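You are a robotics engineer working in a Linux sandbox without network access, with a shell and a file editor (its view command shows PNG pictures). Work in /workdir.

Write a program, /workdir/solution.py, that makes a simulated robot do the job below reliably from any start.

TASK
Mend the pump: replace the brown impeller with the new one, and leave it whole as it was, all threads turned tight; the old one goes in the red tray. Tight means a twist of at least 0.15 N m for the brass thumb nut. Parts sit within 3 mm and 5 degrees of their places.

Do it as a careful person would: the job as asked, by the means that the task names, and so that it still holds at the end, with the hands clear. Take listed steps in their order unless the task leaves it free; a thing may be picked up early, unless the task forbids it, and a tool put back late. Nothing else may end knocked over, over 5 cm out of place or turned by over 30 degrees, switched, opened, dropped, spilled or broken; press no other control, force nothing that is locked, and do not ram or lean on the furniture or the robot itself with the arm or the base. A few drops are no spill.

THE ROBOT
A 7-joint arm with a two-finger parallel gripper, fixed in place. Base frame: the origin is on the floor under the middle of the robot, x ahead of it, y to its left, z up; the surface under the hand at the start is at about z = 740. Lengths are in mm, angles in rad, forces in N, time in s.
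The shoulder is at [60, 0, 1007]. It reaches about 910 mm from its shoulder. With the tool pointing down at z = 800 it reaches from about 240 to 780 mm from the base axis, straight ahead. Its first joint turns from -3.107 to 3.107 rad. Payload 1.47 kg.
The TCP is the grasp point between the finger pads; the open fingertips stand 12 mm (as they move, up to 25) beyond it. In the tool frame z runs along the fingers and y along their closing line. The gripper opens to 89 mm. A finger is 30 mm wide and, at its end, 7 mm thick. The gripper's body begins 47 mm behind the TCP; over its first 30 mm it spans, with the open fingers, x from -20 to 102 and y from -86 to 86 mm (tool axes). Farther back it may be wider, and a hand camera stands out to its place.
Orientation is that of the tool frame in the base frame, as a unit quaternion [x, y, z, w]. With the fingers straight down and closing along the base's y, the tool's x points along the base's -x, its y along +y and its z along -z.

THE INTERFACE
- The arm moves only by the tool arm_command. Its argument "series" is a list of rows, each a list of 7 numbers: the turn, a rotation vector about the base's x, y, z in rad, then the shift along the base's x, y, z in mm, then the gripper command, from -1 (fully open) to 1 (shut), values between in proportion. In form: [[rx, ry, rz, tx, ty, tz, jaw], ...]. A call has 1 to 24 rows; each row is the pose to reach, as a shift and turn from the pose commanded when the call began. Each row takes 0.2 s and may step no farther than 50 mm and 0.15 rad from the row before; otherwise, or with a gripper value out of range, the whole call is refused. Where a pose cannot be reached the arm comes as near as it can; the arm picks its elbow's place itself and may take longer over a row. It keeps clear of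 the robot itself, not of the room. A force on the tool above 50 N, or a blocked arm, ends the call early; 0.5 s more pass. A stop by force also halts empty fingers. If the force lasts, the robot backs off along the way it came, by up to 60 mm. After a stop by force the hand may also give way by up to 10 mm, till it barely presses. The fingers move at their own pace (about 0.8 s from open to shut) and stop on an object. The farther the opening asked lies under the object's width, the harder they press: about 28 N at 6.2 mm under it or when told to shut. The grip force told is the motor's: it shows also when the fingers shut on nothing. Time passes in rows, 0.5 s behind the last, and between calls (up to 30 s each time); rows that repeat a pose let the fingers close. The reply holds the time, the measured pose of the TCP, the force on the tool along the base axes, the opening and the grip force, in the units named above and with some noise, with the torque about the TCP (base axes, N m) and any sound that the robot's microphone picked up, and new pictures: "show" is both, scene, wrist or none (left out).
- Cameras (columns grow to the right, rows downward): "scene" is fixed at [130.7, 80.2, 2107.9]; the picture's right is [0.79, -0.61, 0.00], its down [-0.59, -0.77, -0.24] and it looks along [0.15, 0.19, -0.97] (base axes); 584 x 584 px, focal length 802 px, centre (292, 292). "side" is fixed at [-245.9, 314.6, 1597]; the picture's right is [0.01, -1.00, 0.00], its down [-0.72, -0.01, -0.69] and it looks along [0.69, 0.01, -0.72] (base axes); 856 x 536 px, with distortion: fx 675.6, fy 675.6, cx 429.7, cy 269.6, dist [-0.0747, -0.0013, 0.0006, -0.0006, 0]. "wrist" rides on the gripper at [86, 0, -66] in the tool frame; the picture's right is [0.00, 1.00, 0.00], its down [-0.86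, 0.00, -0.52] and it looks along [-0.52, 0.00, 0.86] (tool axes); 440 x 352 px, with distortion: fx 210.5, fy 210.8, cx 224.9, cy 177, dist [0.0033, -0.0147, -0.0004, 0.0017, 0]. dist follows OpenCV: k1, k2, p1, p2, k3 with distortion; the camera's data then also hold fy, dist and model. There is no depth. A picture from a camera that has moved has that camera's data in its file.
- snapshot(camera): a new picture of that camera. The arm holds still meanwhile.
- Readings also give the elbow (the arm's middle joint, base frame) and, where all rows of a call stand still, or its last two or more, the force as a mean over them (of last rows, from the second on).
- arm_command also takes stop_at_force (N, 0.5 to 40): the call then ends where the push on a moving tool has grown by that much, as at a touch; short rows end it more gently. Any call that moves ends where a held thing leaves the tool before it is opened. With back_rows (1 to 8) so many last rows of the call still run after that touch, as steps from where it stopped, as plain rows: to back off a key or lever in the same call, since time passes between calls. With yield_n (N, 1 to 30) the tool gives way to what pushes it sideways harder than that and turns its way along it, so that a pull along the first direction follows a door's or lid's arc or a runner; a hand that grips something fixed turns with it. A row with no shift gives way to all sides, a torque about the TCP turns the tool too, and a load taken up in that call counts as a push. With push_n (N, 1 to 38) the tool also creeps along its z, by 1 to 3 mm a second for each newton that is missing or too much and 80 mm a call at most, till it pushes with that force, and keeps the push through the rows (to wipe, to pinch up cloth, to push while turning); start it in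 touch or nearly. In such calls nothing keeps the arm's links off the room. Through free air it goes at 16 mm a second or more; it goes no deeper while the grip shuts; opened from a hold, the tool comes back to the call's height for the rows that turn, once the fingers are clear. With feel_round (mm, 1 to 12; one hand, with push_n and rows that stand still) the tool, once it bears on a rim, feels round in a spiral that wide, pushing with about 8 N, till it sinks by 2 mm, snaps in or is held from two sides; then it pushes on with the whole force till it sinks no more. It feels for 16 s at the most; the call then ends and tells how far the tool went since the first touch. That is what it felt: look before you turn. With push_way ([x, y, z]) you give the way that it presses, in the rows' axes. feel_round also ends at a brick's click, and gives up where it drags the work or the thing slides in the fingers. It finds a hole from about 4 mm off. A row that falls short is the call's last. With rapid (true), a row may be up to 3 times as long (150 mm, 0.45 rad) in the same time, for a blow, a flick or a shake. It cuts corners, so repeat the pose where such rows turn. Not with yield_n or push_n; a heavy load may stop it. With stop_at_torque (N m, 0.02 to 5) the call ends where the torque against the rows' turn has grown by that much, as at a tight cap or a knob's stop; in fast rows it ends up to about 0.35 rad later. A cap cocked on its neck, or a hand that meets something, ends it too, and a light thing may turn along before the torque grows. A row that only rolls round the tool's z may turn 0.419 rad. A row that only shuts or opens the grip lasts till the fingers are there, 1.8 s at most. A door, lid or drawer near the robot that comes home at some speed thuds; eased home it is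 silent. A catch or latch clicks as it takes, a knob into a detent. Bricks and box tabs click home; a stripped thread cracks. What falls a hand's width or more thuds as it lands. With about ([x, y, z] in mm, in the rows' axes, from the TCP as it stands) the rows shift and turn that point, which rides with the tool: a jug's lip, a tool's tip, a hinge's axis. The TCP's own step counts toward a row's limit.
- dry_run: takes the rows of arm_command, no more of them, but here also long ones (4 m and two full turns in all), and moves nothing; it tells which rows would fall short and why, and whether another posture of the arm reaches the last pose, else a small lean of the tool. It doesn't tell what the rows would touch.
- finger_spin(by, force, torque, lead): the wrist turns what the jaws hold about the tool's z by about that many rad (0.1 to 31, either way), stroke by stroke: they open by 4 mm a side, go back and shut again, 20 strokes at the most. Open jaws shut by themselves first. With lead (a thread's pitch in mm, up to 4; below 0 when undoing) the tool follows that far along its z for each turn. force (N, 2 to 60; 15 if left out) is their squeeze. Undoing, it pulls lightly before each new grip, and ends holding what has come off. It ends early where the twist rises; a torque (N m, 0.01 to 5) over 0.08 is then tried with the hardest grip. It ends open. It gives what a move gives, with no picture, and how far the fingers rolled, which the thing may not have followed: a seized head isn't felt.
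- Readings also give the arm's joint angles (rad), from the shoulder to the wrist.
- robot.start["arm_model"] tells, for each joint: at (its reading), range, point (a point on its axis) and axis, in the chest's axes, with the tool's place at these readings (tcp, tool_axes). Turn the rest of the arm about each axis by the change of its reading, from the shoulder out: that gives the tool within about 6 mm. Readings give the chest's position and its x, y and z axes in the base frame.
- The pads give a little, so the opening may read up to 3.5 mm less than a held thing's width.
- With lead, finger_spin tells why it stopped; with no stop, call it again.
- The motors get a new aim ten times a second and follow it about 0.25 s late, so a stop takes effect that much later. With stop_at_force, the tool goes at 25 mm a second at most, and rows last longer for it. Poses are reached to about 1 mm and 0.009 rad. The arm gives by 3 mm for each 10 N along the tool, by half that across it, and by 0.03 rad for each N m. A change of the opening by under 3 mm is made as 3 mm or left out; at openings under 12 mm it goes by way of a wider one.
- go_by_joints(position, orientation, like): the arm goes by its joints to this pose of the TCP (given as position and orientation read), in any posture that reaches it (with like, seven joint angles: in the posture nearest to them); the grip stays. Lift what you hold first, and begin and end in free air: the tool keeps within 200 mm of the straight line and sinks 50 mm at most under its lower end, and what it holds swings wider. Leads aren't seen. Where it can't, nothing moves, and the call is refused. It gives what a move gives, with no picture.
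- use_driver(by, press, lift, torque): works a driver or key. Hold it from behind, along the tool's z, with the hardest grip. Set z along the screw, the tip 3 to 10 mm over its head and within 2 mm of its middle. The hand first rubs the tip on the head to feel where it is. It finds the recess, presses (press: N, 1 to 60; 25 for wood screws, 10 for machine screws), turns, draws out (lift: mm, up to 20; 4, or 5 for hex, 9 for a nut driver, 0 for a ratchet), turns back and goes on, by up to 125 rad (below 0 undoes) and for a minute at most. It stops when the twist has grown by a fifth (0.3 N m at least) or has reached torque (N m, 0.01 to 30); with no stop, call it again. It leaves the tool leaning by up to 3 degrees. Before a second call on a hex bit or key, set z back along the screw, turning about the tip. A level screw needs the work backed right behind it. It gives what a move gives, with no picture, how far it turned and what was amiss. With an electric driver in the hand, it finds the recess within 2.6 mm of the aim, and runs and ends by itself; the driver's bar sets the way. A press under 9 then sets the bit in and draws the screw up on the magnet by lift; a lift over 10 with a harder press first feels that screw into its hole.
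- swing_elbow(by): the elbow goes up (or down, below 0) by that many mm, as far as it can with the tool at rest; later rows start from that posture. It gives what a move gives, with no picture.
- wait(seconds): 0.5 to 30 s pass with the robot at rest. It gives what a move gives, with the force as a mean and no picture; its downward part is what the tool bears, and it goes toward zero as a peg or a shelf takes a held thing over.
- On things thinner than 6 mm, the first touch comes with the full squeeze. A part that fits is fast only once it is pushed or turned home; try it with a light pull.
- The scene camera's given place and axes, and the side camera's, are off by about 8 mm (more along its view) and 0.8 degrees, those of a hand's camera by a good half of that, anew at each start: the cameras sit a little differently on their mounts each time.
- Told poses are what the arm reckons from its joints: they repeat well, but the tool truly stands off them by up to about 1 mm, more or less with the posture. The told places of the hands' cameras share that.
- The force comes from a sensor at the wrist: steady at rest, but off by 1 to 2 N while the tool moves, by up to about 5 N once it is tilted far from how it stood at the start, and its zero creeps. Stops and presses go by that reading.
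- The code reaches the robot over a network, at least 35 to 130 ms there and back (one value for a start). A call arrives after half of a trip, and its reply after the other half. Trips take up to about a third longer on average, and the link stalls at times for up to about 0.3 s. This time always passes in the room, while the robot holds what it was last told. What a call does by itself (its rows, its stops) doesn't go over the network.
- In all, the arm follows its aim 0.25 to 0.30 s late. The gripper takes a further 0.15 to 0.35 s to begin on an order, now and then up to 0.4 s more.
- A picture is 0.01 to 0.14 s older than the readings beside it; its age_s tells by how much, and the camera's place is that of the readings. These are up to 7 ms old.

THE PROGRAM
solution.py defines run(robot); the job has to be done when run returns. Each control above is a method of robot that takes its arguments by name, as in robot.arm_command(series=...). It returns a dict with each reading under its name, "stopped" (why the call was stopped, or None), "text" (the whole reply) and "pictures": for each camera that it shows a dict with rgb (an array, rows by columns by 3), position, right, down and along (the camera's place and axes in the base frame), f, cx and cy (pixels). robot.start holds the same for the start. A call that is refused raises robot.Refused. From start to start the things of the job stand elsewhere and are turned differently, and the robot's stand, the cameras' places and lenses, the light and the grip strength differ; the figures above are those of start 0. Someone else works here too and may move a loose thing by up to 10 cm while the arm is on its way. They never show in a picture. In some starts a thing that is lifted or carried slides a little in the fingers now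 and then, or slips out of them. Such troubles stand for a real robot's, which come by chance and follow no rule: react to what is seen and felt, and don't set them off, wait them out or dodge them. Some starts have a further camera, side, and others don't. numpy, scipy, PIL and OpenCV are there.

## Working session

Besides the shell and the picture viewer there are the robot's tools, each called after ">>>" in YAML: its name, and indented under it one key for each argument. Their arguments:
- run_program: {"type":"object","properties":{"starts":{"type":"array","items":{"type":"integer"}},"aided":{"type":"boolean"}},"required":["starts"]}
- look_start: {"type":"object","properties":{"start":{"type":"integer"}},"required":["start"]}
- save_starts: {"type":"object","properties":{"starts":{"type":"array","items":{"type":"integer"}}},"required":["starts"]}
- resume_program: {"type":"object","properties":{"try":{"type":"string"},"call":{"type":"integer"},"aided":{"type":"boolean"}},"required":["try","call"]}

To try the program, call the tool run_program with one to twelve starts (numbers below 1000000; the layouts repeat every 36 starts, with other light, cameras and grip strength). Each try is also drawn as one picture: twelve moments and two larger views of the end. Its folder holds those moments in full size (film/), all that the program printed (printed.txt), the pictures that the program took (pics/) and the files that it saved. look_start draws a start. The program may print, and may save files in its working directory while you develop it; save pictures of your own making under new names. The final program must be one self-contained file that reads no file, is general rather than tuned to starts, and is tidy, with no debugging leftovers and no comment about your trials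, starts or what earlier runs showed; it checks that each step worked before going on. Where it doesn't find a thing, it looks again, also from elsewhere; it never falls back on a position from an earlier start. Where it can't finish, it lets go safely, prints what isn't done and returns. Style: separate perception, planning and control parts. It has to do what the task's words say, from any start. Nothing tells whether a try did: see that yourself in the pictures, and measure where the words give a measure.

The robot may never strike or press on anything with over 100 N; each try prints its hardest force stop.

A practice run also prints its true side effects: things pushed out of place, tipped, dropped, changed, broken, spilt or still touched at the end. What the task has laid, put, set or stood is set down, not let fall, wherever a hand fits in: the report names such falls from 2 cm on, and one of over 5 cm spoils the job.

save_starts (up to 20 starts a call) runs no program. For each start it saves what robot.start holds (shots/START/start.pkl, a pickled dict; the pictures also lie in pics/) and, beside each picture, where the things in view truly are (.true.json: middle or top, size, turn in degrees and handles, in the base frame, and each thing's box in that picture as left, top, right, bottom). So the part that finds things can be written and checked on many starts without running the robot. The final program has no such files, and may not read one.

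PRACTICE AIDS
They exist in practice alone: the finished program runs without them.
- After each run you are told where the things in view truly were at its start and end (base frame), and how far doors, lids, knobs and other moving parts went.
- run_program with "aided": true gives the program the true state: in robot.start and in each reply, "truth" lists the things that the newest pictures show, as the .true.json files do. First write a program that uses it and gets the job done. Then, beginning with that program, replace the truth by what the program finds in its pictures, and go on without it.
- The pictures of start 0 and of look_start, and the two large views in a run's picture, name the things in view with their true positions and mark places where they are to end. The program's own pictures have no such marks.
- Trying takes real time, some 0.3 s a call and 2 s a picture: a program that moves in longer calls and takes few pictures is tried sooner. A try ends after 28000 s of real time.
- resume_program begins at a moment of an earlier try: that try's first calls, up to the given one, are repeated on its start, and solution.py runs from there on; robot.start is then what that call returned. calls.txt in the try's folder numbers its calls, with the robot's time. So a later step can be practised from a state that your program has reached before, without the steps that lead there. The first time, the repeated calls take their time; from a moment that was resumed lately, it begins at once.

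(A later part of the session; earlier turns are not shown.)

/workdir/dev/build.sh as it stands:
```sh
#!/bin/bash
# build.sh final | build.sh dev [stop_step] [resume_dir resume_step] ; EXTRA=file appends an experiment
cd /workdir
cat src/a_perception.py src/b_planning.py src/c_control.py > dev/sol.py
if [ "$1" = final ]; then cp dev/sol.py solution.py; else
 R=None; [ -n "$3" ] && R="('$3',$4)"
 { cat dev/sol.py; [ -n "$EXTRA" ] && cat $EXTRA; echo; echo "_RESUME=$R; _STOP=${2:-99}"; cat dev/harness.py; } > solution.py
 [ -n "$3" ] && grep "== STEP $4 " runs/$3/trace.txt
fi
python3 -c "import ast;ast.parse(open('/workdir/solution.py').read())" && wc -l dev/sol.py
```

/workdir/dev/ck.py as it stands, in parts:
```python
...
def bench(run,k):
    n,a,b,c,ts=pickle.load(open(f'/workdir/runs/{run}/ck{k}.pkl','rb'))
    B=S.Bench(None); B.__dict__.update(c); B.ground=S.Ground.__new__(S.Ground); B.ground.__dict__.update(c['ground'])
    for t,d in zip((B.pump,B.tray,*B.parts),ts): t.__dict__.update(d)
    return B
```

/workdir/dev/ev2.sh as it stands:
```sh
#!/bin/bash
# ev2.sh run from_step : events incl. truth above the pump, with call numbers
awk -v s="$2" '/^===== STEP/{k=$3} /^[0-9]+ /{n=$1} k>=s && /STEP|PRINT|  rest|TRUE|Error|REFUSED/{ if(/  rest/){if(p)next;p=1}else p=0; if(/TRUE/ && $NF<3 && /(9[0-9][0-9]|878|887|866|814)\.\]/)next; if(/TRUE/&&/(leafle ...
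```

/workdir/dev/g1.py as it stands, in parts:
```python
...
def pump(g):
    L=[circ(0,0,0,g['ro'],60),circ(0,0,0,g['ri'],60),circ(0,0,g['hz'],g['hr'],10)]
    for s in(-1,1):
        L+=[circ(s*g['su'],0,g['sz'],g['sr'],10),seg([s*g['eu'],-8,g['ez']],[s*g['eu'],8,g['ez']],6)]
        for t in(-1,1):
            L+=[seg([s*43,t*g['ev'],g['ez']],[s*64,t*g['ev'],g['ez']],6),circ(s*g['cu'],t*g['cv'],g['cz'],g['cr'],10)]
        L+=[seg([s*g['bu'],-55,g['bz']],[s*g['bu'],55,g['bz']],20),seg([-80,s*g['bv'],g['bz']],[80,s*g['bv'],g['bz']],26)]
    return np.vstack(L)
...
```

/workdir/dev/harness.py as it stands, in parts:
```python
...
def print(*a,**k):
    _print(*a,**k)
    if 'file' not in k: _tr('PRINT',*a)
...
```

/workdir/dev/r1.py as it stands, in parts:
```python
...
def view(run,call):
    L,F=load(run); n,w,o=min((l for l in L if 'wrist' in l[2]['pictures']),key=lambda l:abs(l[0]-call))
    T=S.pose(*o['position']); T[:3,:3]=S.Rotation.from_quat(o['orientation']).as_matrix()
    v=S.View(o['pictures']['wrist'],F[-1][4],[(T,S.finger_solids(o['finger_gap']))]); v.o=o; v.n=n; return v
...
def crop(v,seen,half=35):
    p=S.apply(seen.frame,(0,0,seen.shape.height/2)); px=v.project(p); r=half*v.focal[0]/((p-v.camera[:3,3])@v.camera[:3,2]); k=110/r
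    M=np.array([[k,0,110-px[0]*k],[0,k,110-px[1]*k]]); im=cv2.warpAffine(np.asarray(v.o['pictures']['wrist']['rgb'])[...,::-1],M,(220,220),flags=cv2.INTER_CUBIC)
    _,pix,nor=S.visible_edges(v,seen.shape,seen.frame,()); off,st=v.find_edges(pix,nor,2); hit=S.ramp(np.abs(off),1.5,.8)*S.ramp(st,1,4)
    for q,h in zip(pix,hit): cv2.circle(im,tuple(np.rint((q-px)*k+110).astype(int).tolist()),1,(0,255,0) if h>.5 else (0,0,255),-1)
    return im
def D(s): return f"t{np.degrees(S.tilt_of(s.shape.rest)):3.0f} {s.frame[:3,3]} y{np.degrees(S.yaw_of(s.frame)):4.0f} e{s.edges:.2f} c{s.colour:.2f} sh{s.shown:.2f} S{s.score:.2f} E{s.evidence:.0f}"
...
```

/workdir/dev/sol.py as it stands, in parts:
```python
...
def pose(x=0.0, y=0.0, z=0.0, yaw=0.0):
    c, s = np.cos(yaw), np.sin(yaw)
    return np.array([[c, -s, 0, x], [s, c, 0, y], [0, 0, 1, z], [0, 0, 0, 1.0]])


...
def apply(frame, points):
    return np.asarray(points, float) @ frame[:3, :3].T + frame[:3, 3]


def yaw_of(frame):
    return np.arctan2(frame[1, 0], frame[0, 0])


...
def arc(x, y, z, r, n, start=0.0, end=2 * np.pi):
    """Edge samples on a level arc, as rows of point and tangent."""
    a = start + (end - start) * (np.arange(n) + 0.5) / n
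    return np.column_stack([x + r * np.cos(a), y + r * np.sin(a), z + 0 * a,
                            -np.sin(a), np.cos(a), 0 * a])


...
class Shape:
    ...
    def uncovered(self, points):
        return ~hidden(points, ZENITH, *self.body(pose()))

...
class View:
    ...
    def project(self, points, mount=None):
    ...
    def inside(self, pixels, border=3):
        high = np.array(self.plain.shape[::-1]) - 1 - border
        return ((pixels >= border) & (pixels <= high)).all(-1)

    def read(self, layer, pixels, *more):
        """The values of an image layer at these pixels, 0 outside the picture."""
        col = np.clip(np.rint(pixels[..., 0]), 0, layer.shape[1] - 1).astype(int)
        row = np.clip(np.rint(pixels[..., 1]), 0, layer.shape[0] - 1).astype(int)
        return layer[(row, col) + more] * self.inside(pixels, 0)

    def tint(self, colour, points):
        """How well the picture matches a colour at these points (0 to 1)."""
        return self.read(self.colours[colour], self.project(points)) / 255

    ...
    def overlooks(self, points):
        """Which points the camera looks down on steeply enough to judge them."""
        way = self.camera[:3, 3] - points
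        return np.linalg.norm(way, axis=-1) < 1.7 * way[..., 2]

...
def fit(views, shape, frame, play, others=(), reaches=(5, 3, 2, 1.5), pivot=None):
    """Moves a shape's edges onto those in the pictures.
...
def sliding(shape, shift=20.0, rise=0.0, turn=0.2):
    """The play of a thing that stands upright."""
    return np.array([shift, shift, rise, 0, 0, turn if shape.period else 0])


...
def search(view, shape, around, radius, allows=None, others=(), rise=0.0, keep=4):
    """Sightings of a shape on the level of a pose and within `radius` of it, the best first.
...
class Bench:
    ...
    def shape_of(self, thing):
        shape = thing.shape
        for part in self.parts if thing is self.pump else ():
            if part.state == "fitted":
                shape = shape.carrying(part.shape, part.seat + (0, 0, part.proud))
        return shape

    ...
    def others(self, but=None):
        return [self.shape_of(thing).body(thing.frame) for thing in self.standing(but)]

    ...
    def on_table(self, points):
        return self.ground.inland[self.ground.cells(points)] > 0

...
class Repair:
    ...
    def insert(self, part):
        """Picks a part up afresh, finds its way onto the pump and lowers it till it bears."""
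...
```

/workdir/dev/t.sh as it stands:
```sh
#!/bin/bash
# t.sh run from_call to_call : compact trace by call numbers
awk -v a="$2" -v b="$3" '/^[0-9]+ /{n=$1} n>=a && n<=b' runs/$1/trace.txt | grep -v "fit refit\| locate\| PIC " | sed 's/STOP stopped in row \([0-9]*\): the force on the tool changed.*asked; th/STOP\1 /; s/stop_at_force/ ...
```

```bash
cd /workdir; sed -n 612,675p runs/037_start116/trace.txt | cut -c1-190 | sed 's/ Tz=[^ ]*//; s/ q=[^ ]*//'; grep -n "spot pump" runs/037_start116/trace.txt | sed -n '1,200p' | awk '{print $1,$5,$6,$7,$8,$10,$11,$12,$13,$14}' | tail -42 | head -30
```

```text
392 insert.travel.move t=1318.8 n=5 p=[391.8,464.3,918.4] r=43.3 tl=0.2 F=[-0.5,-0.1,-0.3] g=15.6/27.7 {'stop_at_force': 12}  
393 measure_pump.look.picture PIC 95
     TRUE new impeller [391. 465. 896.] -109.0 0
     fit measure_pump t0 [391.5  464.09 745.48] yaw=-46.6 tilt=0.0 e=0.82 c=0.96 sh=0.67 S=0.80 d [-0.35 -0.09 -0.02]
     fit measure_held t0 [391.75 464.44 878.47] yaw=73.3 tilt=0.2 e=0.67 c=0.44 sh=0.54 S=0.44 d [ 0.01  0.4  -0.01]
     in_hand new impeller [ 0.12 -0.28 39.93] -29.94 180.0
394 press_on.insert.move t=1319.8 n=1 p=[391.1,463.6,911.9] r=43.3 tl=0.3 F=[-0.3,-0.3,-0.2] g=15.6/27.9   
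395 insert.touch.rise t=1325.1 n=24 p=[392.0,463.9,890.5] r=43.3 tl=0.2 F=[-0.2,-0.1,0.4] g=15.6/27.5 {'stop_at_force': 3.0} STOP stopped in row 23: the force on th
     above_seat new impeller 0.57 [ 0.5  -0.08]
396 press_on.push t=1328.1 n=12 p=[392.2,464.3,890.4] r=43.3 tl=0.2 F=[-0.6,-0.8,6.7] g=15.6/28.0 {'push_n': 8, 'yield_n': 2}  m[-0.82, -1.15, 7.21]
     above_seat new impeller 0.47 [0.79 0.53]
     above_seat new impeller 0.47 [0.79 0.53]
397 press_on.leave.open t=1329.8 n=1 p=[392.2,464.3,890.5] r=43.3 tl=0.2 F=[-0.4,-0.1,-0.2] g=28.3/0.1   m[-0.35, -0.11, -0.03]
398 press_on.leave.rise t=1332.0 n=8 p=[391.8,463.7,924.1] r=43.3 tl=0.2 F=[-0.2,-0.3,-0.1] g=28.8/0.1   
399 press_on.open t=1333.4 n=1 p=[391.7,463.8,924.2] r=43.4 tl=0.1 F=[-0.2,-0.1,-0.3] g=0.0/22.8   m[-0.34, -0.18, -0.25]
400 press_on.move t=1334.7 n=3 p=[390.3,463.8,907.3] r=43.4 tl=0.1 F=[-0.4,-0.1,0.9] g=0.0/21.4 {'stop_at_force': 8}  
401 press_on.move t=1335.6 n=1 p=[392.0,463.6,912.6] r=43.4 tl=0.1 F=[-0.3,0.0,-0.5] g=0.0/22.6 {'stop_at_force': 8}  
402 press_on.touch.rise t=1337.9 n=11 p=[391.9,463.7,907.1] r=43.4 tl=0.1 F=[-0.4,-0.4,0.4] g=0.0/22.8 {'stop_at_force': 3.0} STOP stopped in row 9: the force on th
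403 press_on.push t=1340.9 n=12 p=[392.3,464.2,906.9] r=43.4 tl=0.1 F=[-3.4,-4.8,12.0] g=0.0/22.2 {'push_n': 12}  m[-3.39, -4.79, 11.33]
404 press_on.push t=1343.9 n=12 p=[393.1,465.1,906.9] r=43.4 tl=0.5 F=[-5.6,-8.6,24.7] g=0.0/21.5 {'push_n': 25}  m[-5.84, -8.64, 23.68]
405 press_on.push t=1347.0 n=12 p=[394.4,467.3,905.8] r=43.4 tl=1.1 F=[-6.2,-9.7,37.6] g=0.0/21.8 {'push_n': 38}  m[-6.62, -10.12, 36.2] | heard: snap
406 press_on.settle t=1348.8 n=6 p=[390.6,462.7,940.0] r=43.4 tl=0.2 F=[-0.2,-0.5,-0.7] g=0.0/22.6   
407 press_on.settle.straighten t=1350.0 n=0 p=[393.8,466.5,969.1] r=43.3 tl=0.1 F=[-0.3,-0.4,-0.3] g=0.0/22.6   
===== STEP 8 put on the cover after call 407 real 2001s
408 overhead.travel.move t=1351.4 n=4 p=[348.1,423.0,929.0] r=43.4 tl=0.1 F=[-0.5,-0.1,0.1] g=0.0/22.8   
409 overhead.look.picture PIC 96
     TRUE new impeller [394. 468. 866.] -109.0 0
     spot thumb nut t0 [481.93 335.61 746.9 ] yaw=-45.3 tilt=0.0 e=0.92 c=1.00 sh=0.86 S=0.92 d=0.9
     spot thumb nut t0 [310.09 588.56 745.6 ] yaw=34.7 tilt=0.0 e=0.98 c=1.00 sh=0.84 S=0.98 d=1.3
     spot cover t0 [218.56 638.95 739.7 ] yaw=34.7 tilt=0.0 e=0.92 c=1.00 sh=0.52 S=0.92 d=1.9
     spot pump None 
410 overhead.travel.move t=1354.7 n=10 p=[384.6,404.4,928.4] r=83.5 tl=0.2 F=[-0.4,-0.3,0.0] g=0.0/22.5   
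411 overhead.look.picture PIC 97
     spot red tray t0 [563.85 375.76 742.34] yaw=-45.2 tilt=0.0 e=0.88 c=0.88 sh=0.91 S=0.81 d=1.2
     spot strainer t0 [624.93 161.65 738.66] yaw=134.8 tilt=0.0 e=0.97 c=1.00 sh=0.76 S=0.97 d=1.2
     spot thumb nut t0 [481.14 336.5  746.9 ] yaw=-45.3 tilt=0.0 e=0.91 c=1.00 sh=0.84 S=0.91 d=1.7
     spot brown impeller t0 [563.62 376.83 749.1 ] yaw=-46.6 tilt=0.0 e=0.73 c=0.78 sh=0.88 S=0.63 d=0.4
     spot pump None 
412 overhead.travel.move t=1359.9 n=19 p=[331.6,461.3,928.2] r=3.2 tl=0.2 F=[0.0,-0.2,-0.3] g=0.0/22.7   
413 overhead.look.picture PIC 98
     spot thumb nut t0 [310.21 588.21 745.6 ] yaw=34.7 tilt=0.0 e=0.98 c=1.00 sh=0.84 S=0.98 d=1.3
     spot cover t0 [218.81 638.56 739.7 ] yaw=34.6 tilt=0.0 e=0.86 c=1.00 sh=1.00 S=0.86 d=2.3
     spot pump t0 [394.22 467.85 745.5 ] yaw=70.3 tilt=0.0 e=0.65 c=0.73 sh=0.71 S=0.54 d=4.6
414 overhead.travel.move t=1363.2 n=8 p=[160.1,660.1,928.5] r=-19.8 tl=0.0 F=[-0.3,-0.3,-0.1] g=0.0/23.2   
415 overhead.look.picture PIC 99
     spot cover t0 [217.9  638.23 739.7 ] yaw=34.7 tilt=0.0 e=0.94 c=1.00 sh=1.00 S=0.94 d=1.9
416 pick_up.take_aim.open t=1365.1 n=1 p=[160.0,660.0,928.4] r=-19.8 tl=0.0 F=[-0.1,-0.2,-0.1] g=47.2/0.1   m[-0.22, -0.22, -0.14]
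417 take_aim.travel.move t=1367.1 n=7 p=[218.7,638.4,928.4] r=-55.5 tl=0.1 F=[-0.5,-0.5,0.1] g=47.2/0.1   
418 take_aim.travel.move t=1372.6 n=21 p=[217.8,638.0,806.8] r=-55.3 tl=0.2 F=[-0.4,-0.1,0.1] g=47.2/0.0 {'stop_at_force': 12}  
419 take_aim.look.picture PIC 100
     fit take_aim t0 [217.97 638.46 740.  ] yaw=34.7 tilt=0.0 e=0.92 c=1.00 sh=0.98 S=0.92 d [0.07 0.23 0.3 ]
420 lift.grasp.move t=1374.0 n=3 p=[217.8,638.3,791.1] r=-55.3 tl=0.2 F=[-0.2,-0.2,-0.2] g=47.2/0.0 {'stop_at_force': 8}  
421 pick_up.lift.grasp t=1376.0 n=7 p=[217.9,638.2,772.9] r=-55.3 tl=0.1 F=[-0.5,-0.4,0.1] g=47.2/0.0 {'stop_at_force': 5}  
422 grasp.grip.open t=1377.3 n=1 p=[217.8,638.1,772.9] r=-55.3 tl=0.1 F=[-0.3,-0.2,0.1] g=34.0/28.0   m[-0.29, -0.16, 0.07]
     grasped cover [-0.17  0.   32.9 ] -90.0
423 insert.pick_up.lift t=1378.5 n=3 p=[218.3,638.2,788.0] r=-55.3 tl=0.2 F=[0.0,-0.3,-0.8] g=34.0/27.7 {'stop_at_force': 10}  
424 insert.travel.move t=1389.0 n=24 p=[316.7,542.7,918.3] r=-35.4 tl=0.3 F=[0.0,-0.2,-0.6] g=34.0/28.1 {'stop_at_force': 12}  
425 insert.travel.move t=1394.5 n=12 p=[395.0,467.2,938.8] r=-19.6 tl=0.3 F=[-0.2,-0.1,-0.5] g=34.0/27.5 {'stop_at_force': 12}  
426 insert.travel.move t=1395.7 n=3 p=[394.7,467.5,923.6] r=-19.6 tl=0.3 F=[0.0,-0.2,-0.5] g=34.0/27.8 {'stop_at_force': 12}  
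427 measure_pump.look.picture PIC 101
     TRUE grey pump cover [394. 468. 903.] 71.0 0
     fit measure_pump t0 [393.76 467.99 745.49] yaw=70.0 tilt=0.0 e=0.34 c=0.77 sh=0.32 S=0.29 d [-0.46  0.14 -0.01]
PRINT While trying to put on the cover: the pump is not where it was.
428 recover.settle t=1397.5 n=5 p=[394.5,467.8,976.1] r=-19.6 tl=0.2 F=[-0.2,-0.7,-0.8] g=34.0/27.8   
61: [393.01 463.11 745.5 ] tilt=0.0 e=0.92 c=0.84 sh=0.41 S=0.83
214: [392.98 462.93 745.5 ] tilt=0.0 e=0.89 c=0.81 sh=0.45 S=0.79
251: [392.69 462.85 745.5 ] tilt=0.0 e=0.92 c=0.80 sh=0.44 S=0.81
389: [392.96 462.87 745.5 ] tilt=0.0 e=0.94 c=0.79 sh=0.40 S=0.82
420: [393.03 462.94 745.5 ] tilt=0.0 e=0.83 c=0.72 sh=0.72 S=0.69
433: [391.97 464.75 745.5 ] tilt=0.0 e=0.91 c=1.00 sh=0.52 S=0.91
445: [391.9 464.87 745.5 ] tilt=0.0 e=0.85 c=1.00 sh=0.48 S=0.85
453: [391.78 464.96 745.5 ] tilt=0.0 e=0.86 c=1.00 sh=0.48 S=0.86
468: [392.12 464.03 745.5 ] tilt=0.0 e=0.85 c=0.71 sh=0.76 S=0.70
499: [391.86 464.18 745.5 ] tilt=0.0 e=0.85 c=0.86 sh=0.80 S=0.78
642:         
649:         
654: [394.22 467.85 745.5 ] tilt=0.0 e=0.65 c=0.73 sh=0.71 S=0.54
692: [394.15 467.71 745.5 ] tilt=0.0 e=0.65 c=0.67 sh=0.70 S=0.52
746: [394.46 467.7 745.5 ] tilt=0.0 e=0.62 c=0.70 sh=0.70 S=0.51
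801: [394.14 468.03 745.5 ] tilt=0.0 e=0.63 c=0.67 sh=0.70 S=0.51
855: [394.36 467.97 745.5 ] tilt=0.0 e=0.66 c=0.70 sh=0.70 S=0.54
909: [394.18 467.89 745.5 ] tilt=0.0 e=0.64 c=0.69 sh=0.69 S=0.52
963: [394.4 467.87 745.5 ] tilt=0.0 e=0.63 c=0.67 sh=0.72 S=0.50
1017: [394.24 468. 745.5 ] tilt=0.0 e=0.64 c=0.70 sh=0.69 S=0.52
1072: [394.17 467.82 745.5 ] tilt=0.0 e=0.75 c=0.92 sh=0.65 S=0.71
1127: [394.56 468.23 745.5 ] tilt=0.0 e=0.92 c=0.74 sh=0.41 S=0.78
1155: [394.42 467.89 745.5 ] tilt=0.0 e=0.93 c=0.75 sh=0.40 S=0.79
1174: [394.21 467.58 745.5 ] tilt=0.0 e=0.86 c=0.81 sh=0.32 S=0.76
1186: [394.01 467.49 745.5 ] tilt=0.0 e=0.87 c=0.82 sh=0.31 S=0.78
1218: [394.19 467.74 745.5 ] tilt=0.0 e=0.91 c=0.88 sh=0.43 S=0.84
1240: [395. 467.27 745.5 ] tilt=0.0 e=0.88 c=0.83 sh=0.42 S=0.80
1268: [394.84 467.51 745.5 ] tilt=0.0 e=0.90 c=0.90 sh=0.45 S=0.85
1285: [394.9 467.75 745.5 ] tilt=0.0 e=0.88 c=0.99 sh=0.32 S=0.88
1362: [394.39 467.05 745.5 ] tilt=0.0 e=0.86 c=0.83 sh=0.45 S=0.77
```

```bash
cd /workdir; ls dev; cat dev/ck.py; cat dev/r1.py; cat dev/pic.py; cat dev/mh.py | head -40
```

```text
build.sh
ck.py
cols.pkl
cp.py
crop.py
e1.py
e10.py
e11.py
e12.py
e2.py
e3.py
e4.py
e5.py
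e6.py
e7.py
e8.py
e9.py
ed.py
ev.sh
ev2.sh
f.sh
fh.py
g1.py
g2.py
gm.py
gv.py
h1.py
harness.py
lib0.py
mh.py
mh2.py
mont.py
pic.py
pk.py
pr.sh
pv.py
q1.py
q2.py
q3.py
r1.py
r2.py
r3.py
show.py
slides.py
slips.py
sol.py
t.sh
t1.py
t2.py
t3.py
t4.py
t5.py
t6.py
t7.py
t8.py
t9.py
tr.sh
uv.py
v
vis0.py
x1.py
x5.npy
x_drop.py
x_slip.py
x_tight.py
x_top.py
import sys,pickle,numpy as np
sys.path.insert(0,'/workdir/dev'); import sol as S
np.set_printoptions(precision=1,suppress=True,linewidth=200)
def bench(run,k):
    n,a,b,c,ts=pickle.load(open(f'/workdir/runs/{run}/ck{k}.pkl','rb'))
    B=S.Bench(None); B.__dict__.update(c); B.ground=S.Ground.__new__(S.Ground); B.ground.__dict__.update(c['ground'])
    for t,d in zip((B.pump,B.tray,*B.parts),ts): t.__dict__.update(d)
    return B
# r1.py : all rests tried on logged pictures
import sys,pickle,time,numpy as np,cv2
sys.path.insert(0,'dev'); import sol as S
np.set_printoptions(precision=1,suppress=True,linewidth=200)
R={'nut':S.NUT_RESTS,'strainer':S.STRAINER_RESTS,'new':S.NEW_RESTS,'brown':S.OLD_RESTS,'cover':[S.COVER]}
_c={}
def load(run):
    if run not in _c: _c.clear(); _c[run]=pickle.load(open(f'runs/{run}/log.pkl','rb'))
    return _c[run]
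def view(run,call):
    L,F=load(run); n,w,o=min((l for l in L if 'wrist' in l[2]['pictures']),key=lambda l:abs(l[0]-call))
    T=S.pose(*o['position']); T[:3,:3]=S.Rotation.from_quat(o['orientation']).as_matrix()
    v=S.View(o['pictures']['wrist'],F[-1][4],[(T,S.finger_solids(o['finger_gap']))]); v.o=o; v.n=n; return v
def truth(v,name):
    xs=[x for x in v.o['truth'] if name in x['name'] and 'centre' in x]
    return min(xs,key=lambda x:np.linalg.norm(np.array(x['centre'])-v.o['position']))
def crop(v,seen,half=35):
    p=S.apply(seen.frame,(0,0,seen.shape.height/2)); px=v.project(p); r=half*v.focal[0]/((p-v.camera[:3,3])@v.camera[:3,2]); k=110/r
    M=np.array([[k,0,110-px[0]*k],[0,k,110-px[1]*k]]); im=cv2.warpAffine(np.asarray(v.o['pictures']['wrist']['rgb'])[...,::-1],M,(220,220),flags=cv2.INTER_CUBIC)
    _,pix,nor=S.visible_edges(v,seen.shape,seen.frame,()); off,st=v.find_edges(pix,nor,2); hit=S.ramp(np.abs(off),1.5,.8)*S.ramp(st,1,4)
    for q,h in zip(pix,hit): cv2.circle(im,tuple(np.rint((q-px)*k+110).astype(int).tolist()),1,(0,255,0) if h>.5 else (0,0,255),-1)
    return im
def D(s): return f"t{np.degrees(S.tilt_of(s.shape.rest)):3.0f} {s.frame[:3,3]} y{np.degrees(S.yaw_of(s.frame)):4.0f} e{s.edges:.2f} c{s.colour:.2f} sh{s.shown:.2f} S{s.score:.2f} E{s.evidence:.0f}"
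if __name__=='__main__':
    run,name=sys.argv[1:3]; V=[view(run,int(c)) for c in sys.argv[3].split(',')]; x=truth(V[0],name); print(x['centre'],x['yaw'],x.get('tilt'))
    g=S.pose(x['centre'][0]+10,x['centre'][1]-20,743); rows=[]
    for sh in R[name]:
        t=time.time(); f=S.search(V[0],sh,g,140,rise=4); 
        if not f: print('none'); continue
        ff=S.best_first(S.fit(V,sh,a.frame,S.sliding(sh,rise=4),(),(8,5,3,2,1.5)) for a in f)
        print(D(f[0]),'|',D(ff[0]),f'{time.time()-t:.1f}s'); rows.append(np.vstack([crop(v,ff[0],20 if name=='nut' else 38) for v in V]))
    cv2.imwrite('dev/v/a.png',np.hstack(rows))
# pic.py run:call ... : logged wrist pictures side by side
import sys; sys.path.insert(0,'dev')
from r1 import *
ims=[]
for a in sys.argv[1:]:
    r,c=a.split(':'); L,F=load(r); n,w,o=min((l for l in L if 'wrist' in l[2]['pictures']),key=lambda l:abs(l[0]-int(c))); ims.append(np.asarray(o['pictures']['wrist']['rgb'])[...,::-1])
while len(ims)%3: ims.append(ims[0]*0)
cv2.imwrite('dev/v/a.png',np.vstack([np.hstack(ims[i:i+3]) for i in range(0,len(ims),3)]))
# mh.py runs : measure_held offline against the truth
import sys,re; sys.path.insert(0,'dev')
from r1 import *
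from ck import bench
for run in sys.argv[1:]:
    L=open(f'runs/{run}/trace.txt').read().split('\n'); B=bench(run,2); out=[]
    for i,l in enumerate(L):
        if 'fit measure_held' in l:
            g=[x for x in L[:i] if 'grasped' in x][-1]; name=re.search(r'grasped (.*) \[',g).group(1); xyz=np.array(re.search(r'\[(.*)\]',g).group(1).split(),float); yaw=float(g.split()[-1])
            call=int([x for x in L[:i] if ' PIC ' in x][-1].split()[0]); v=view(run,call)
            part=next(p for p in B.parts if p.name==name); part.shape=part.rests[0]; part.in_hand=S.pose(*xyz,np.radians(yaw))@np.diag([1,-1,-1,1.])
            B.arm=S.Arm.__new__(S.Arm); B.arm.tool=v.hand[0][0]; x=truth(v,name.split()[-1] if name!='new impeller' else name)
            try: B.measure_held(part,v)
            except S.Mishap as e: out.append(f'{name[-5:]} {e}'); continue
            f=B.arm.tool@part.in_hand; e=S.judge([v],part.shape,f,()).edges; p=part.shape.period
            out.append(f"{name[-5:]} turn{np.degrees(S.yaw_of(part.in_hand))-yaw:.0f} err{np.degrees(S.wrap(S.yaw_of(f)-np.radians(x['yaw']),p)) if p else 0:.1f} {f[:3,3]+(0,0,part.shape.height/2)-x['centre']} e{e:.2f}")
    print(run[2:],'|'.join(o for o in out if o[:5] in('cover','eller')).replace('  ',' '))
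```

```bash
cd /workdir; dev/build.sh final; cat > dev/s1.py <<'E'
import sys; sys.path.insert(0,'dev')
from r1 import *
from ck import bench
run='037_start116'; B=bench(run,8); print(B.pump.frame[:3,3],np.degrees(S.yaw_of(B.pump.frame)),[ (p.name,p.state) for p in B.parts])
ims=[]
for c in (409,411,413):
    v=view(run,c); sh=B.shape_of(B.pump); ot=B.others(B.pump)
    for re in ((5,3,2,1.5),(8,5,3,2,1.5),(12,8,5,3,2,1.5)):
        f=S.fit([v],sh,B.pump.frame,S.sliding(sh),ot,re); print(c,re,D(f))
    for f in S.search(v,sh,B.pump.frame,140,B.on_table,ot): print('   search',D(f))
    for f in S.search(v,sh,B.pump.frame,30,B.on_table,ot): print('   search30',D(f))
    ims.append(cv2.resize(crop(v,S.fit([v],sh,B.pump.frame,S.sliding(sh),ot),110),(440,440)))
cv2.imwrite('dev/v/a.png',np.hstack(ims))
E
python3 dev/s1.py
```

```text
1844 dev/sol.py
[391.5 464.1 745.5] -46.61667360941559 [('strainer', 'loose'), ('thumb nut', 'loose'), ('thumb nut', 'loose'), ('cover', 'loose'), ('brown impeller', 'loose'), ('new impeller', 'fitted')]
409 (5, 3, 2, 1.5) t  0 [392.2 465.8 745.5] y -47 e0.36 c0.88 sh0.69 S0.33 E-44
409 (8, 5, 3, 2, 1.5) t  0 [394.4 467.8 745.5] y -47 e0.77 c0.85 sh0.69 S0.70 E30
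409 (12, 8, 5, 3, 2, 1.5) t  0 [394.4 467.8 745.5] y -47 e0.77 c0.85 sh0.69 S0.70 E29
   search t  0 [366.8 456.8 745.5] y -90 e0.23 c0.34 sh0.70 S0.14 E-84
   search30 t  0 [370.3 456.7 745.5] y -92 e0.20 c0.31 sh0.69 S0.12 E-87
411 (5, 3, 2, 1.5) t  0 [393.1 467.  745.5] y -46 e0.46 c0.83 sh0.68 S0.42 E-27
411 (8, 5, 3, 2, 1.5) t  0 [394.3 468.  745.5] y -47 e0.74 c0.82 sh0.68 S0.66 E22
411 (12, 8, 5, 3, 2, 1.5) t  0 [394.3 468.  745.5] y -47 e0.74 c0.82 sh0.68 S0.66 E22
413 (5, 3, 2, 1.5) t  0 [393.4 466.8 745.5] y -47 e0.45 c0.84 sh0.68 S0.41 E-28
413 (8, 5, 3, 2, 1.5) t  0 [394.3 467.9 745.5] y -47 e0.76 c0.84 sh0.68 S0.69 E27
413 (12, 8, 5, 3, 2, 1.5) t  0 [394.3 467.9 745.5] y -47 e0.76 c0.84 sh0.68 S0.69 E27
   search t  0 [394.2 467.8 745.5] y  70 e0.65 c0.73 sh0.71 S0.54 E-2
   search t  0 [361.7 467.5 745.5] y -82 e0.15 c0.42 sh0.71 S0.09 E-94
```

```bash
cd /workdir; cat >> dev/s1.py <<'E'
v=view(run,409); T=S.pose(394.3,467.9,745.5,np.radians(-47)); sh=B.shape_of(B.pump)
p=T[None,:3,3]; print('over',v.overlooks(p),'inside',v.inside(v.project(p+(0,0,sh.height/3)),-10),'table',B.on_table(p))
halo=S.arc(0,0,0,sh.radius+5+5/.82,16)[:,:3]; print('halo',sum(v.read(v.plain,v.project(p+h)) for h in halo))
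for c,sp in sh.spots: print(c,sh.uncovered(sp).any(),v.tint(c,S.apply(T,sp)).mean())
E
python3 dev/s1.py | tail -7
```

```text
   search t  0 [361.7 467.5 745.5] y -82 e0.15 c0.42 sh0.71 S0.09 E-94
over [ True] inside [ True] table [ True]
halo [7]
wood True 0.4002450980392157
blue True 0.0
blue True 0.9284313725490196
white True 1.0
```

View /workdir/dev/v/a.png

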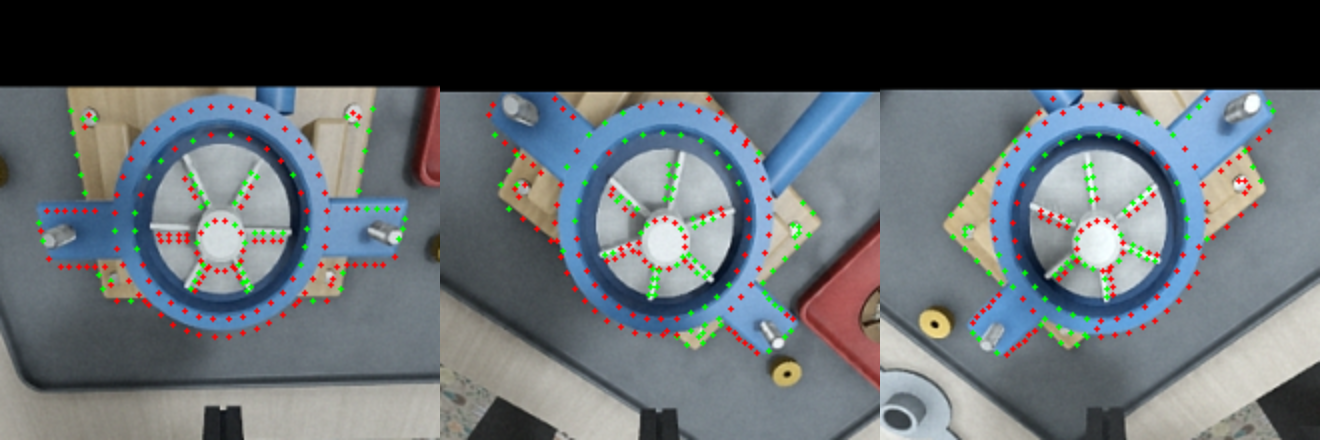

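```bash
cd /workdir; grep -H "spot pump" runs/0[23]*/trace.txt | awk '{d=$NF; sub("d=","",d); if($0~/None/ || d+0>3) print}' | sed 's/runs.//; s/.trace.txt: */ /; s/  */ /g' | cut -c1-130 | awk '{c[$1]++; if(c[$1]<=3)print}' | tail -50; echo; grep -H "spot [a-z ]*t[0-9]" runs/03[0-6]*/trace.txt | awk '{d=$NF; sub("d=","",d); if(d+0>25) print $3,$4}' | sort | uniq -c
```

```text
028_start26 spot pump t0 [388.12 589.05 745.2 ] yaw=-44.9 tilt=0.0 e=0.87 c=0.78 sh=0.52 S=0.75 d=3.7
028_start29 spot pump t0 [286.76 571.87 745.3 ] yaw=-44.8 tilt=0.0 e=0.88 c=0.85 sh=0.52 S=0.80 d=3.1
031_start1 spot pump t0 [214.43 571.66 746.4 ] yaw=-45.2 tilt=0.0 e=0.85 c=1.00 sh=0.40 S=0.85 d=3.2
031_start23 spot pump t0 [423.89 511.47 745.8 ] yaw=-43.5 tilt=0.0 e=0.86 c=0.87 sh=0.42 S=0.79 d=10.4
031_start29 spot pump t0 [281.99 572.49 745.5 ] yaw=-45.0 tilt=0.0 e=0.81 c=0.98 sh=0.34 S=0.80 d=5.0
031_start34 spot pump None 
031_start34 spot pump None 
031_start34 spot pump None 
034_start17 spot pump None 
035_start103 spot pump None 
036_start102 spot pump t0 [389.25 588.3 745.1 ] yaw=-45.2 tilt=0.0 e=0.84 c=0.82 sh=0.69 S=0.75 d=3.6
037_start114 spot pump None 
037_start116 spot pump None 
037_start116 spot pump None 
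037_start116 spot pump t0 [394.22 467.85 745.5 ] yaw=70.3 tilt=0.0 e=0.65 c=0.73 sh=0.71 S=0.54 d=4.6

      1 new impeller
      4 red tray
      3 strainer t0
```

```bash
cd /workdir; for r in 035_start103 034_start17 031_start34 037_start114; do echo == $r; grep -n -B3 -A4 "spot pump None" runs/$r/trace.txt | grep "spot pump\|PIC\|STEP\|TRUE" | cut -c1-130 | head -12; done; grep -h "spot pump t0" runs/03[5-6]*/trace.txt | awk '{s=$(NF-1); sub("S=","",s); print int(s*20)/20}' | sort -n | uniq -c
```

```text
== 035_start103
236-148 overhead.look.picture PIC 36
237-     TRUE grey pump cover [570. 378. 916.] -125.0 0
238:     spot pump None 
== 034_start17
3873-2580 overhead.look.picture PIC 746
3874:     spot pump None 
3876-2582 looks.look.picture PIC 747
3878-2584 looks.look.picture PIC 748
== 031_start34
103-     TRUE blue cooler pump [295. 542. 814.] -39.0 0
106:     spot pump None 
108-70 overhead.look.picture PIC 21
111:     spot pump None 
113-72 overhead.look.picture PIC 22
114:     spot pump None 
116-74 looks.look.picture PIC 23
118-76 looks.look.picture PIC 24
== 037_start114
474-314 looks.look.picture PIC 84
475-     TRUE black strainer [559. 379. 811.] -111.0 33
476:     spot pump None 
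      2 0.6
     12 0.65
     42 0.7
     67 0.75
     97 0.8
     56 0.85
      9 0.9
      1 0.95
```

```bash
cd /workdir; dev/ev2.sh 037_start114 2 | cut -c1-2500; echo; dev/ev2.sh 037_start116 2 | head -2 | cut -c1-1200
```

```text
STEP 2 take off the strainer  |49: DROP [124 -30 192] 0.5. | TRUE black strainer [423 630 771] 3.0 90 |67: rest t90 [423.3 630.8 745.9] yaw=-87.1 tilt=1.9 S=0.7 E=35 | TRUE black strainer [434 634 772] 4.0 90 |133: rest t90 [434.6 633.9 746.5] yaw=-85.1 tilt=1.9 S=0.7 E=14 |140: the fingers closed to 58.9 mm, not on the part. |158: rest t90 [433.8 633.9 746.3] yaw=-85.1 tilt=1.3 S=0.7 E=23 |165: the fingers closed to 57.3 mm, not on the part. |183: rest t90 [433.7 634.9 746.1] yaw=-85.7 tilt=0.9 S=0.8 E=28 |190: the fingers closed to 58.9 mm, not on the part. |208: rest t90 [434.0 634.2 746.2] yaw=-85.4 tilt=1.5 S=0.7 E=23 |214: the fingers closed to 57.3 mm, not on the part. |232: rest t90 [434.3 635.3 745.8] yaw=-85.8 tilt=0.8 S=0.8 E=24 |239: the fingers closed to 57.9 mm, not on the part. |257: rest t90 [434.8 634.7 746.4] yaw=-84.2 tilt=1.2 S=0.7 E=18 |286: the fingers closed to 59.2 mm, not on the part. |304: rest t90 [434.8 637.1 746.3] yaw=-86.8 tilt=1.4 S=0.7 E=20 | TRUE black strainer [559 379 811] -111.0 33 | TRUE black strainer [560 368 756] -127.0 0 |337: rest t0 [560.6 369.1 739.6] yaw=129.0 tilt=0.3 S=0.8 E=47 | TRUE black strainer [641 345 804] 159.0 0
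STEP 3 take off the first nut  | TRUE black strainer [641 345 756] 158.0 0 |374: DROP [124 -20 159] -0.3. | TRUE nut [350 477 753] 86.0 180 |394: rest t180 [350.7 477.5 746.5] yaw=-44.9 tilt=0.9 S=0.7 E=21 | TRUE nut [545 308 801] -146.0 106 | TRUE nut [543 305 752] 162.0 90 |428: rest t90 [543.6 305.4 740.9] yaw=71.8 tilt=0.0 S=0.7 E=25 | TRUE nut [527 350 800] 68.0 17 | TRUE nut [526 349 747] 68.0 0 |462: rest t0 [526.5 349.8 740.3] yaw=53.8 tilt=0.3 S=1.0 E=42 | TRUE nut [525 281 795] -165.0 1
STEP 4 take off the second nut  | TRUE nut [526 281 747] -165.0 0 |498: DROP [-64 -21 189] 0.6. | TRUE nut [450 653 757] 145.0 90 |530: rest t90 [453.2 652.4 746.5] yaw=58.1 tilt=17.6 S=0.4 E=-10 |530: NW |554: the thumb nut is not to be seen. |586: rest t90 [447.7 656.1 746.5] yaw=54.1 tilt=14.7 S=0.5 E=-3 |586: NW |610: the thumb nut is not to be seen. |642: rest t90 [447.8 655.5 746.4] yaw=54.7 tilt=14.8 S=0.5 E=-4 |642: NW |666: the thumb nut is not to be seen. |698: rest t90 [448.1 655.8 746.5] yaw=54.7 tilt=14.7 S=0.5 E=-5 |698: NW |722: the thumb nut is not to be seen. |754: rest t90 [449.6 653.5 746.6 ] yaw=55.3 tilt=0.8 S=0.5 E=-7 |754: NW |780: NW |804: the thumb nut is not to be seen. |838: rest t90 [451.0 653.3 747.0] yaw=56.0 tilt=0.5 S=0.4 E=-14 |838: NW |862: the thumb nut is not to be seen. |894: rest t90 [448 656.0 746.4 ] yaw=54.5 tilt=14.8 S=0.5 E=-1 |894: NW |918: the thumb nut is not to be seen. |918:PRINT Not done: take off the second nut; take off the cover; put the brown impeller in the red t
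STEP 99 draw the hand clear 


STEP 2 take off the strainer  |49: DROP [ 85 -48 192] 0.5. | TRUE black strainer [429 347 772] 131.0 90 |67: rest t90 [429.6 346.4 746 ] yaw=41.1 tilt=0.9 S=0.7 E=42 |73: the fingers closed to 56.4 mm, not on the part. |91: rest t90 [428.9 346.6 746.2] yaw=41.8 tilt=2.2 S=0.7 E=38 | TRUE black strainer [633 176 815] 135.0 32 | TRUE black strainer [624 161 756] 110.0 0 |125: rest t0 [623.8 161 739.0] yaw=80.6 tilt=0.9 S=0.8 E=43 | TRUE black strainer [625 164 805] 163.0 0
```

```bash
cd /workdir; W=200 dev/t.sh 037_start114 66 142 | grep -v "looks\|overhead\|spot" | cut -c1-170 | head -60; python3 dev/pic.py 037_start114:131 037_start114:133 037_start114:528 037_start114:530 037_start114:584 037_start114:586
```

```text
66 travel.move n=12 p=[404.7,560.1,865.6] r=-14.5 F=[-0.1,0.0,0.2] g=70.1/0.1 q=1.03,-0.02,1.2 {saf: 12} 
 rest t90 [423.3 630.8 745.9] yaw=-87.1 tilt=1.9 e=0.7 c=0.9 sh=0.8 S=0.7 E=35
 rest t0 [423.6 629.8 744.0] yaw=-87.1 tilt=3.2 e=0.3 c=1.0 sh=0.7 S=0.3 E=-26
68 rake.open n=1 p=[404.8,560.1,865.9] r=-14.5 F=[-0.1,-0.1,0.3] g=0.0/22.1 q=1.03,-0.02,1.2 
69 travel.move n=24 p=[430.6,602.7,937.0] r=134.7 tl=15.0 F=[-0.5,-0.1,0.3] g=0.0/22.0 q=0.75,0.51,-1.3 
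70 travel.move n=17 p=[421.6,635.0,840.2] r=134.5 tl=14.9 F=[-0.3,-0.1,-0.1] g=0.0/22.3 q=0.82,0.48,-1.3 {saf: 12} 
71 stand_up.rake n=23 p=[418.2,638.5,824.4] r=134.5 tl=14.9 F=[-0.1,-0.3,0.9] g=0.0/22.6 q=0.83,0.47,-1.3 {saf: 3} STOP21 e commanded pose now lies on the r 
72 stand_up.rake n=18 p=[427.2,640.8,824.1] r=134.5 tl=14.9 F=[-0.3,-1.8,5.5] g=0.0/22.7 q=0.88,0.46,-1.3 {push_n: 5} SHORT: row 6 (row 6: the arm is stretched; short by 
73 rake.settle n=11 p=[437.2,585.4,972.4] r=134.6 tl=15.0 F=[-0.2,-0.2,0.5] g=0.0/22.3 q=0.78,0.33,-1.3 
74 settle.straighten n=0 p=[422.5,561.1,976.2] r=45.1 F=[-0.1,-0.1,0.0] g=0.0/22.2 q=0.99,0.01,0.2 
75 examine.open n=1 p=[421.8,560.6,977.0] r=45.2 F=[-0.1,0.0,0.2] g=70.1/0.1 q=0.99,0.01,0.2 
76 travel.move n=13 p=[414.5,589.9,936.5] r=128.8 F=[-0.3,0.0,0.2] g=70.1/0.0 q=0.93,0.24,-1.1 
78 travel.move n=11 p=[368.2,535.1,936.6] r=59.8 F=[-0.3,0.0,0.1] g=70.1/0.1 q=0.99,0.08,0.0 
80 travel.move n=11 p=[391.7,603.6,936.3] r=-8.8 F=[-0.3,-0.1,0.0] g=70.1/0.1 q=1.11,-0.10,1.2 
82 travel.move n=9 p=[380.7,590.8,937.0] r=45.0 F=[-0.1,0.0,0.1] g=70.1/0.1 q=1.04,0.06,0.3 
84 travel.move n=4 p=[463.9,561.1,936.1] r=60.1 F=[-0.1,-0.1,0.2] g=70.1/0.0 q=0.91,0.09,-0.0 
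85 travel.move n=18 p=[474.5,577.3,831.0] r=60.0 F=[-0.2,-0.1,0.0] g=70.1/0.1 q=0.92,0.09,-0.0 {saf: 12} 
87 travel.move n=14 p=[404.9,559.7,936.4] r=-14.4 F=[-0.1,-0.1,0.2] g=70.1/0.1 q=1.11,-0.15,1.2 
88 travel.move n=12 p=[403.7,560.1,866.1] r=-14.2 F=[-0.4,-0.1,0.4] g=70.1/0.1 q=1.11,-0.13,1.2 {saf: 12} 
 rest t90 [423.2 631.3 745.7] yaw=-87.6 tilt=1.7 e=0.7 c=0.9 sh=0.8 S=0.7 E=37
 rest t0 [423.3 629.0 744.1] yaw=-88.2 tilt=2.2 e=0.3 c=1.0 sh=0.7 S=0.3 E=-32
90 rake.open n=1 p=[403.9,560.1,866.4] r=-14.2 F=[-0.2,0.1,0.2] g=0.0/20.9 q=1.11,-0.13,1.2 
91 travel.move n=24 p=[430.0,603.9,936.7] r=134.7 tl=14.9 F=[-0.1,0.1,0.3] g=0.0/20.7 q=0.78,0.41,-1.3 
92 travel.move n=18 p=[420.1,635.5,840.3] r=134.6 tl=14.9 F=[-0.2,-0.1,0.2] g=0.0/20.6 q=0.85,0.39,-1.3 {saf: 12} 
93 stand_up.rake n=23 p=[417.9,639.0,824.0] r=134.6 tl=14.9 F=[-0.1,-0.2,0.9] g=0.0/20.5 q=0.85,0.39,-1.3 {saf: 3} STOP22 e commanded pose now lies on the r 
94 stand_up.rake n=18 p=[425.8,640.7,823.9] r=134.4 tl=14.8 F=[-0.3,-1.7,5.2] g=0.0/22.0 q=0.90,0.38,-1.3 {push_n: 5} SHORT: row 5 (row 5: the arm is stretched; short by 
95 rake.settle n=11 p=[435.8,586.5,973.3] r=134.6 tl=15.0 F=[-0.1,-0.4,0.0] g=0.0/21.1 q=0.79,0.31,-1.3 
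96 settle.straighten n=0 p=[421.4,561.4,976.9] r=44.9 F=[-0.3,-0.2,0.3] g=0.0/21.5 q=1.00,-0.01,0.2 
97 examine.open n=1 p=[421.6,561.2,976.9] r=45.0 F=[-0.3,0.0,0.1] g=70.4/0.0 q=1.00,-0.01,0.2 
98 travel.move n=13 p=[414.3,589.9,936.0] r=128.9 F=[-0.6,0.0,-0.1] g=70.4/0.0 q=0.93,0.23,-1.1 
100 travel.move n=11 p=[367.5,536.2,936.6] r=60.1 F=[-0.5,-0.2,-0.1] g=70.4/0.1 q=1.00,0.07,0.0 
102 travel.move n=11 p=[391.4,603.2,936.3] r=-8.6 F=[-0.2,-0.2,0.0] g=70.4/0.0 q=1.11,-0.11,1.1 
104 travel.move n=9 p=[380.4,590.7,937.0] r=44.9 F=[-0.2,-0.3,-0.2] g=70.4/0.0 q=1.05,0.04,0.3 
106 travel.move n=4 p=[464.2,561.6,936.4] r=60.4 F=[-0.4,0.0,0.0] g=70.4/0.0 q=0.92,0.08,-0.0 
107 travel.move n=18 p=[474.4,577.5,831.5] r=60.3 F=[-0.2,0.0,0.1] g=70.4/0.2 q=0.92,0.08,-0.0 {saf: 12} 
109 travel.move n=14 p=[405.2,560.7,937.1] r=-14.4 F=[-0.4,-0.3,0.2] g=70.4/0.0 q=1.12,-0.17,1.2 
110 travel.move n=12 p=[404.0,560.5,865.6] r=-14.1 F=[-0.3,0.1,0.0] g=70.4/0.1 q=1.12,-0.16,1.2 {saf: 12} 
 rest t90 [423.0 632.0 745.6] yaw=-88.0 tilt=1.6 e=0.7 c=0.9 sh=0.8 S=0.7 E=40
 rest t0 [422.4 630.8 746.1] yaw=-88.4 tilt=2.2 e=0.3 c=1.0 sh=0.7 S=0.3 E=-27
112 rake.open n=1 p=[404.3,560.8,866.2] r=-14.1 F=[-0.1,0.2,0.0] g=0.0/22.9 q=1.12,-0.16,1.2 
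113 travel.move n=7 p=[402.7,634.0,937.4] r=-3.1 tl=14.8 F=[-0.3,-0.1,0.0] g=0.0/22.6 q=1.23,-0.20,1.1 
114 travel.move n=17 p=[428.2,632.6,839.9] r=-3.1 tl=14.8 F=[-0.3,-0.2,0.2] g=0.0/22.9 q=1.20,-0.19,1.1 {saf: 12} 
115 stand_up.rake n=23 p=[433.0,633.1,824.0] r=-3.1 tl=14.8 F=[-0.3,0.3,1.0] g=0.0/22.2 q=1.19,-0.19,1.1 {saf: 3} STOP21 e commanded pose now lies on the r 
116 stand_up.rake n=18 p=[456.6,638.4,821.6] r=-3.1 tl=15.1 F=[1.0,-1.1,3.1] g=0.0/22.8 q=1.13,-0.18,1.1 {push_n: 5} SHORT: row 13 (row 13: the arm is stretched; short by
117 rake.settle n=11 p=[404.0,623.8,974.5] r=-2.8 tl=14.9 F=[-0.3,-0.1,0.5] g=0.0/22.4 q=1.24,-0.26,1.1 
118 settle.straighten n=0 p=[383.8,584.1,976.6] r=45.2 F=[-0.2,-0.2,0.1] g=0.0/22.9 q=1.08,-0.03,0.2 
119 examine.open n=1 p=[383.8,584.1,976.1] r=45.2 F=[-0.1,-0.1,0.0] g=69.4/0.0 q=1.08,-0.03,0.2 
120 travel.move n=13 p=[414.1,590.1,936.4] r=128.8 F=[-0.5,-0.3,-0.2] g=69.4/0.0 q=0.94,0.20,-1.1 
 TRUE black strainer [434. 634. 772.] 4.0 90
122 travel.move n=11 p=[368.2,535.7,935.7] r=60.0 F=[-0.3,-0.3,-0.1] g=69.4/0.0 q=1.02,0.04,0.0 
124 travel.move n=11 p=[390.9,603.8,936.3] r=-8.8 F=[-0.4,-0.2,0.2] g=69.4/0.0 q=1.12,-0.13,1.1 
126 travel.move n=9 p=[391.8,593.9,935.9] r=45.4 F=[-0.3,0.3,-0.1] g=69.4/0.0 q=1.05,0.02,0.2 
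128 travel.move n=6 p=[459.0,565.8,936.0] r=19.5 F=[-0.2,0.0,-0.2] g=69.4/0.0 q=0.98,-0.05,0.6 
129 travel.move n=18 p=[458.9,565.5,831.6] r=19.6 F=[-0.4,0.0,0.2] g=69.4/0.1 q=1.01,-0.10,0.5 {saf: 12} 
131 travel.move n=23 p=[422.3,590.6,935.8] r=168.5 F=[-0.2,0.2,0.0] g=69.4/0.0 q=0.91,0.30,-1.8 
132 travel.move n=12 p=[426.2,596.8,867.0] r=168.4 F=[-0.7,0.0,0.2] g=69.4/0.1 q=0.89,0.30,-1.8 {saf: 12} 
 rest t90 [434.6 633.9 746.5] yaw=-85.1 tilt=1.9 e=0.7 c=1.0 sh=0.4 S=0.7 E=14
 rest t0 [423.8 638.2 742.3] yaw=93.5 tilt=2.3 e=0.4 c=1.0 sh=0.5 S=0.4 E=-11
134 stand_up.open n=1 p=[426.1,596.8,867.1] r=168.4 F=[-0.4,0.1,0.2] g=64.3/0.0 q=0.89,0.30,-1.8 
135 travel.move n=24 p=[422.1,505.3,936.4] r=24.1 tl=19.6 F=[-0.5,-0.3,0.1] g=64.3/0.1 q=0.88,0.01,0.4 
```

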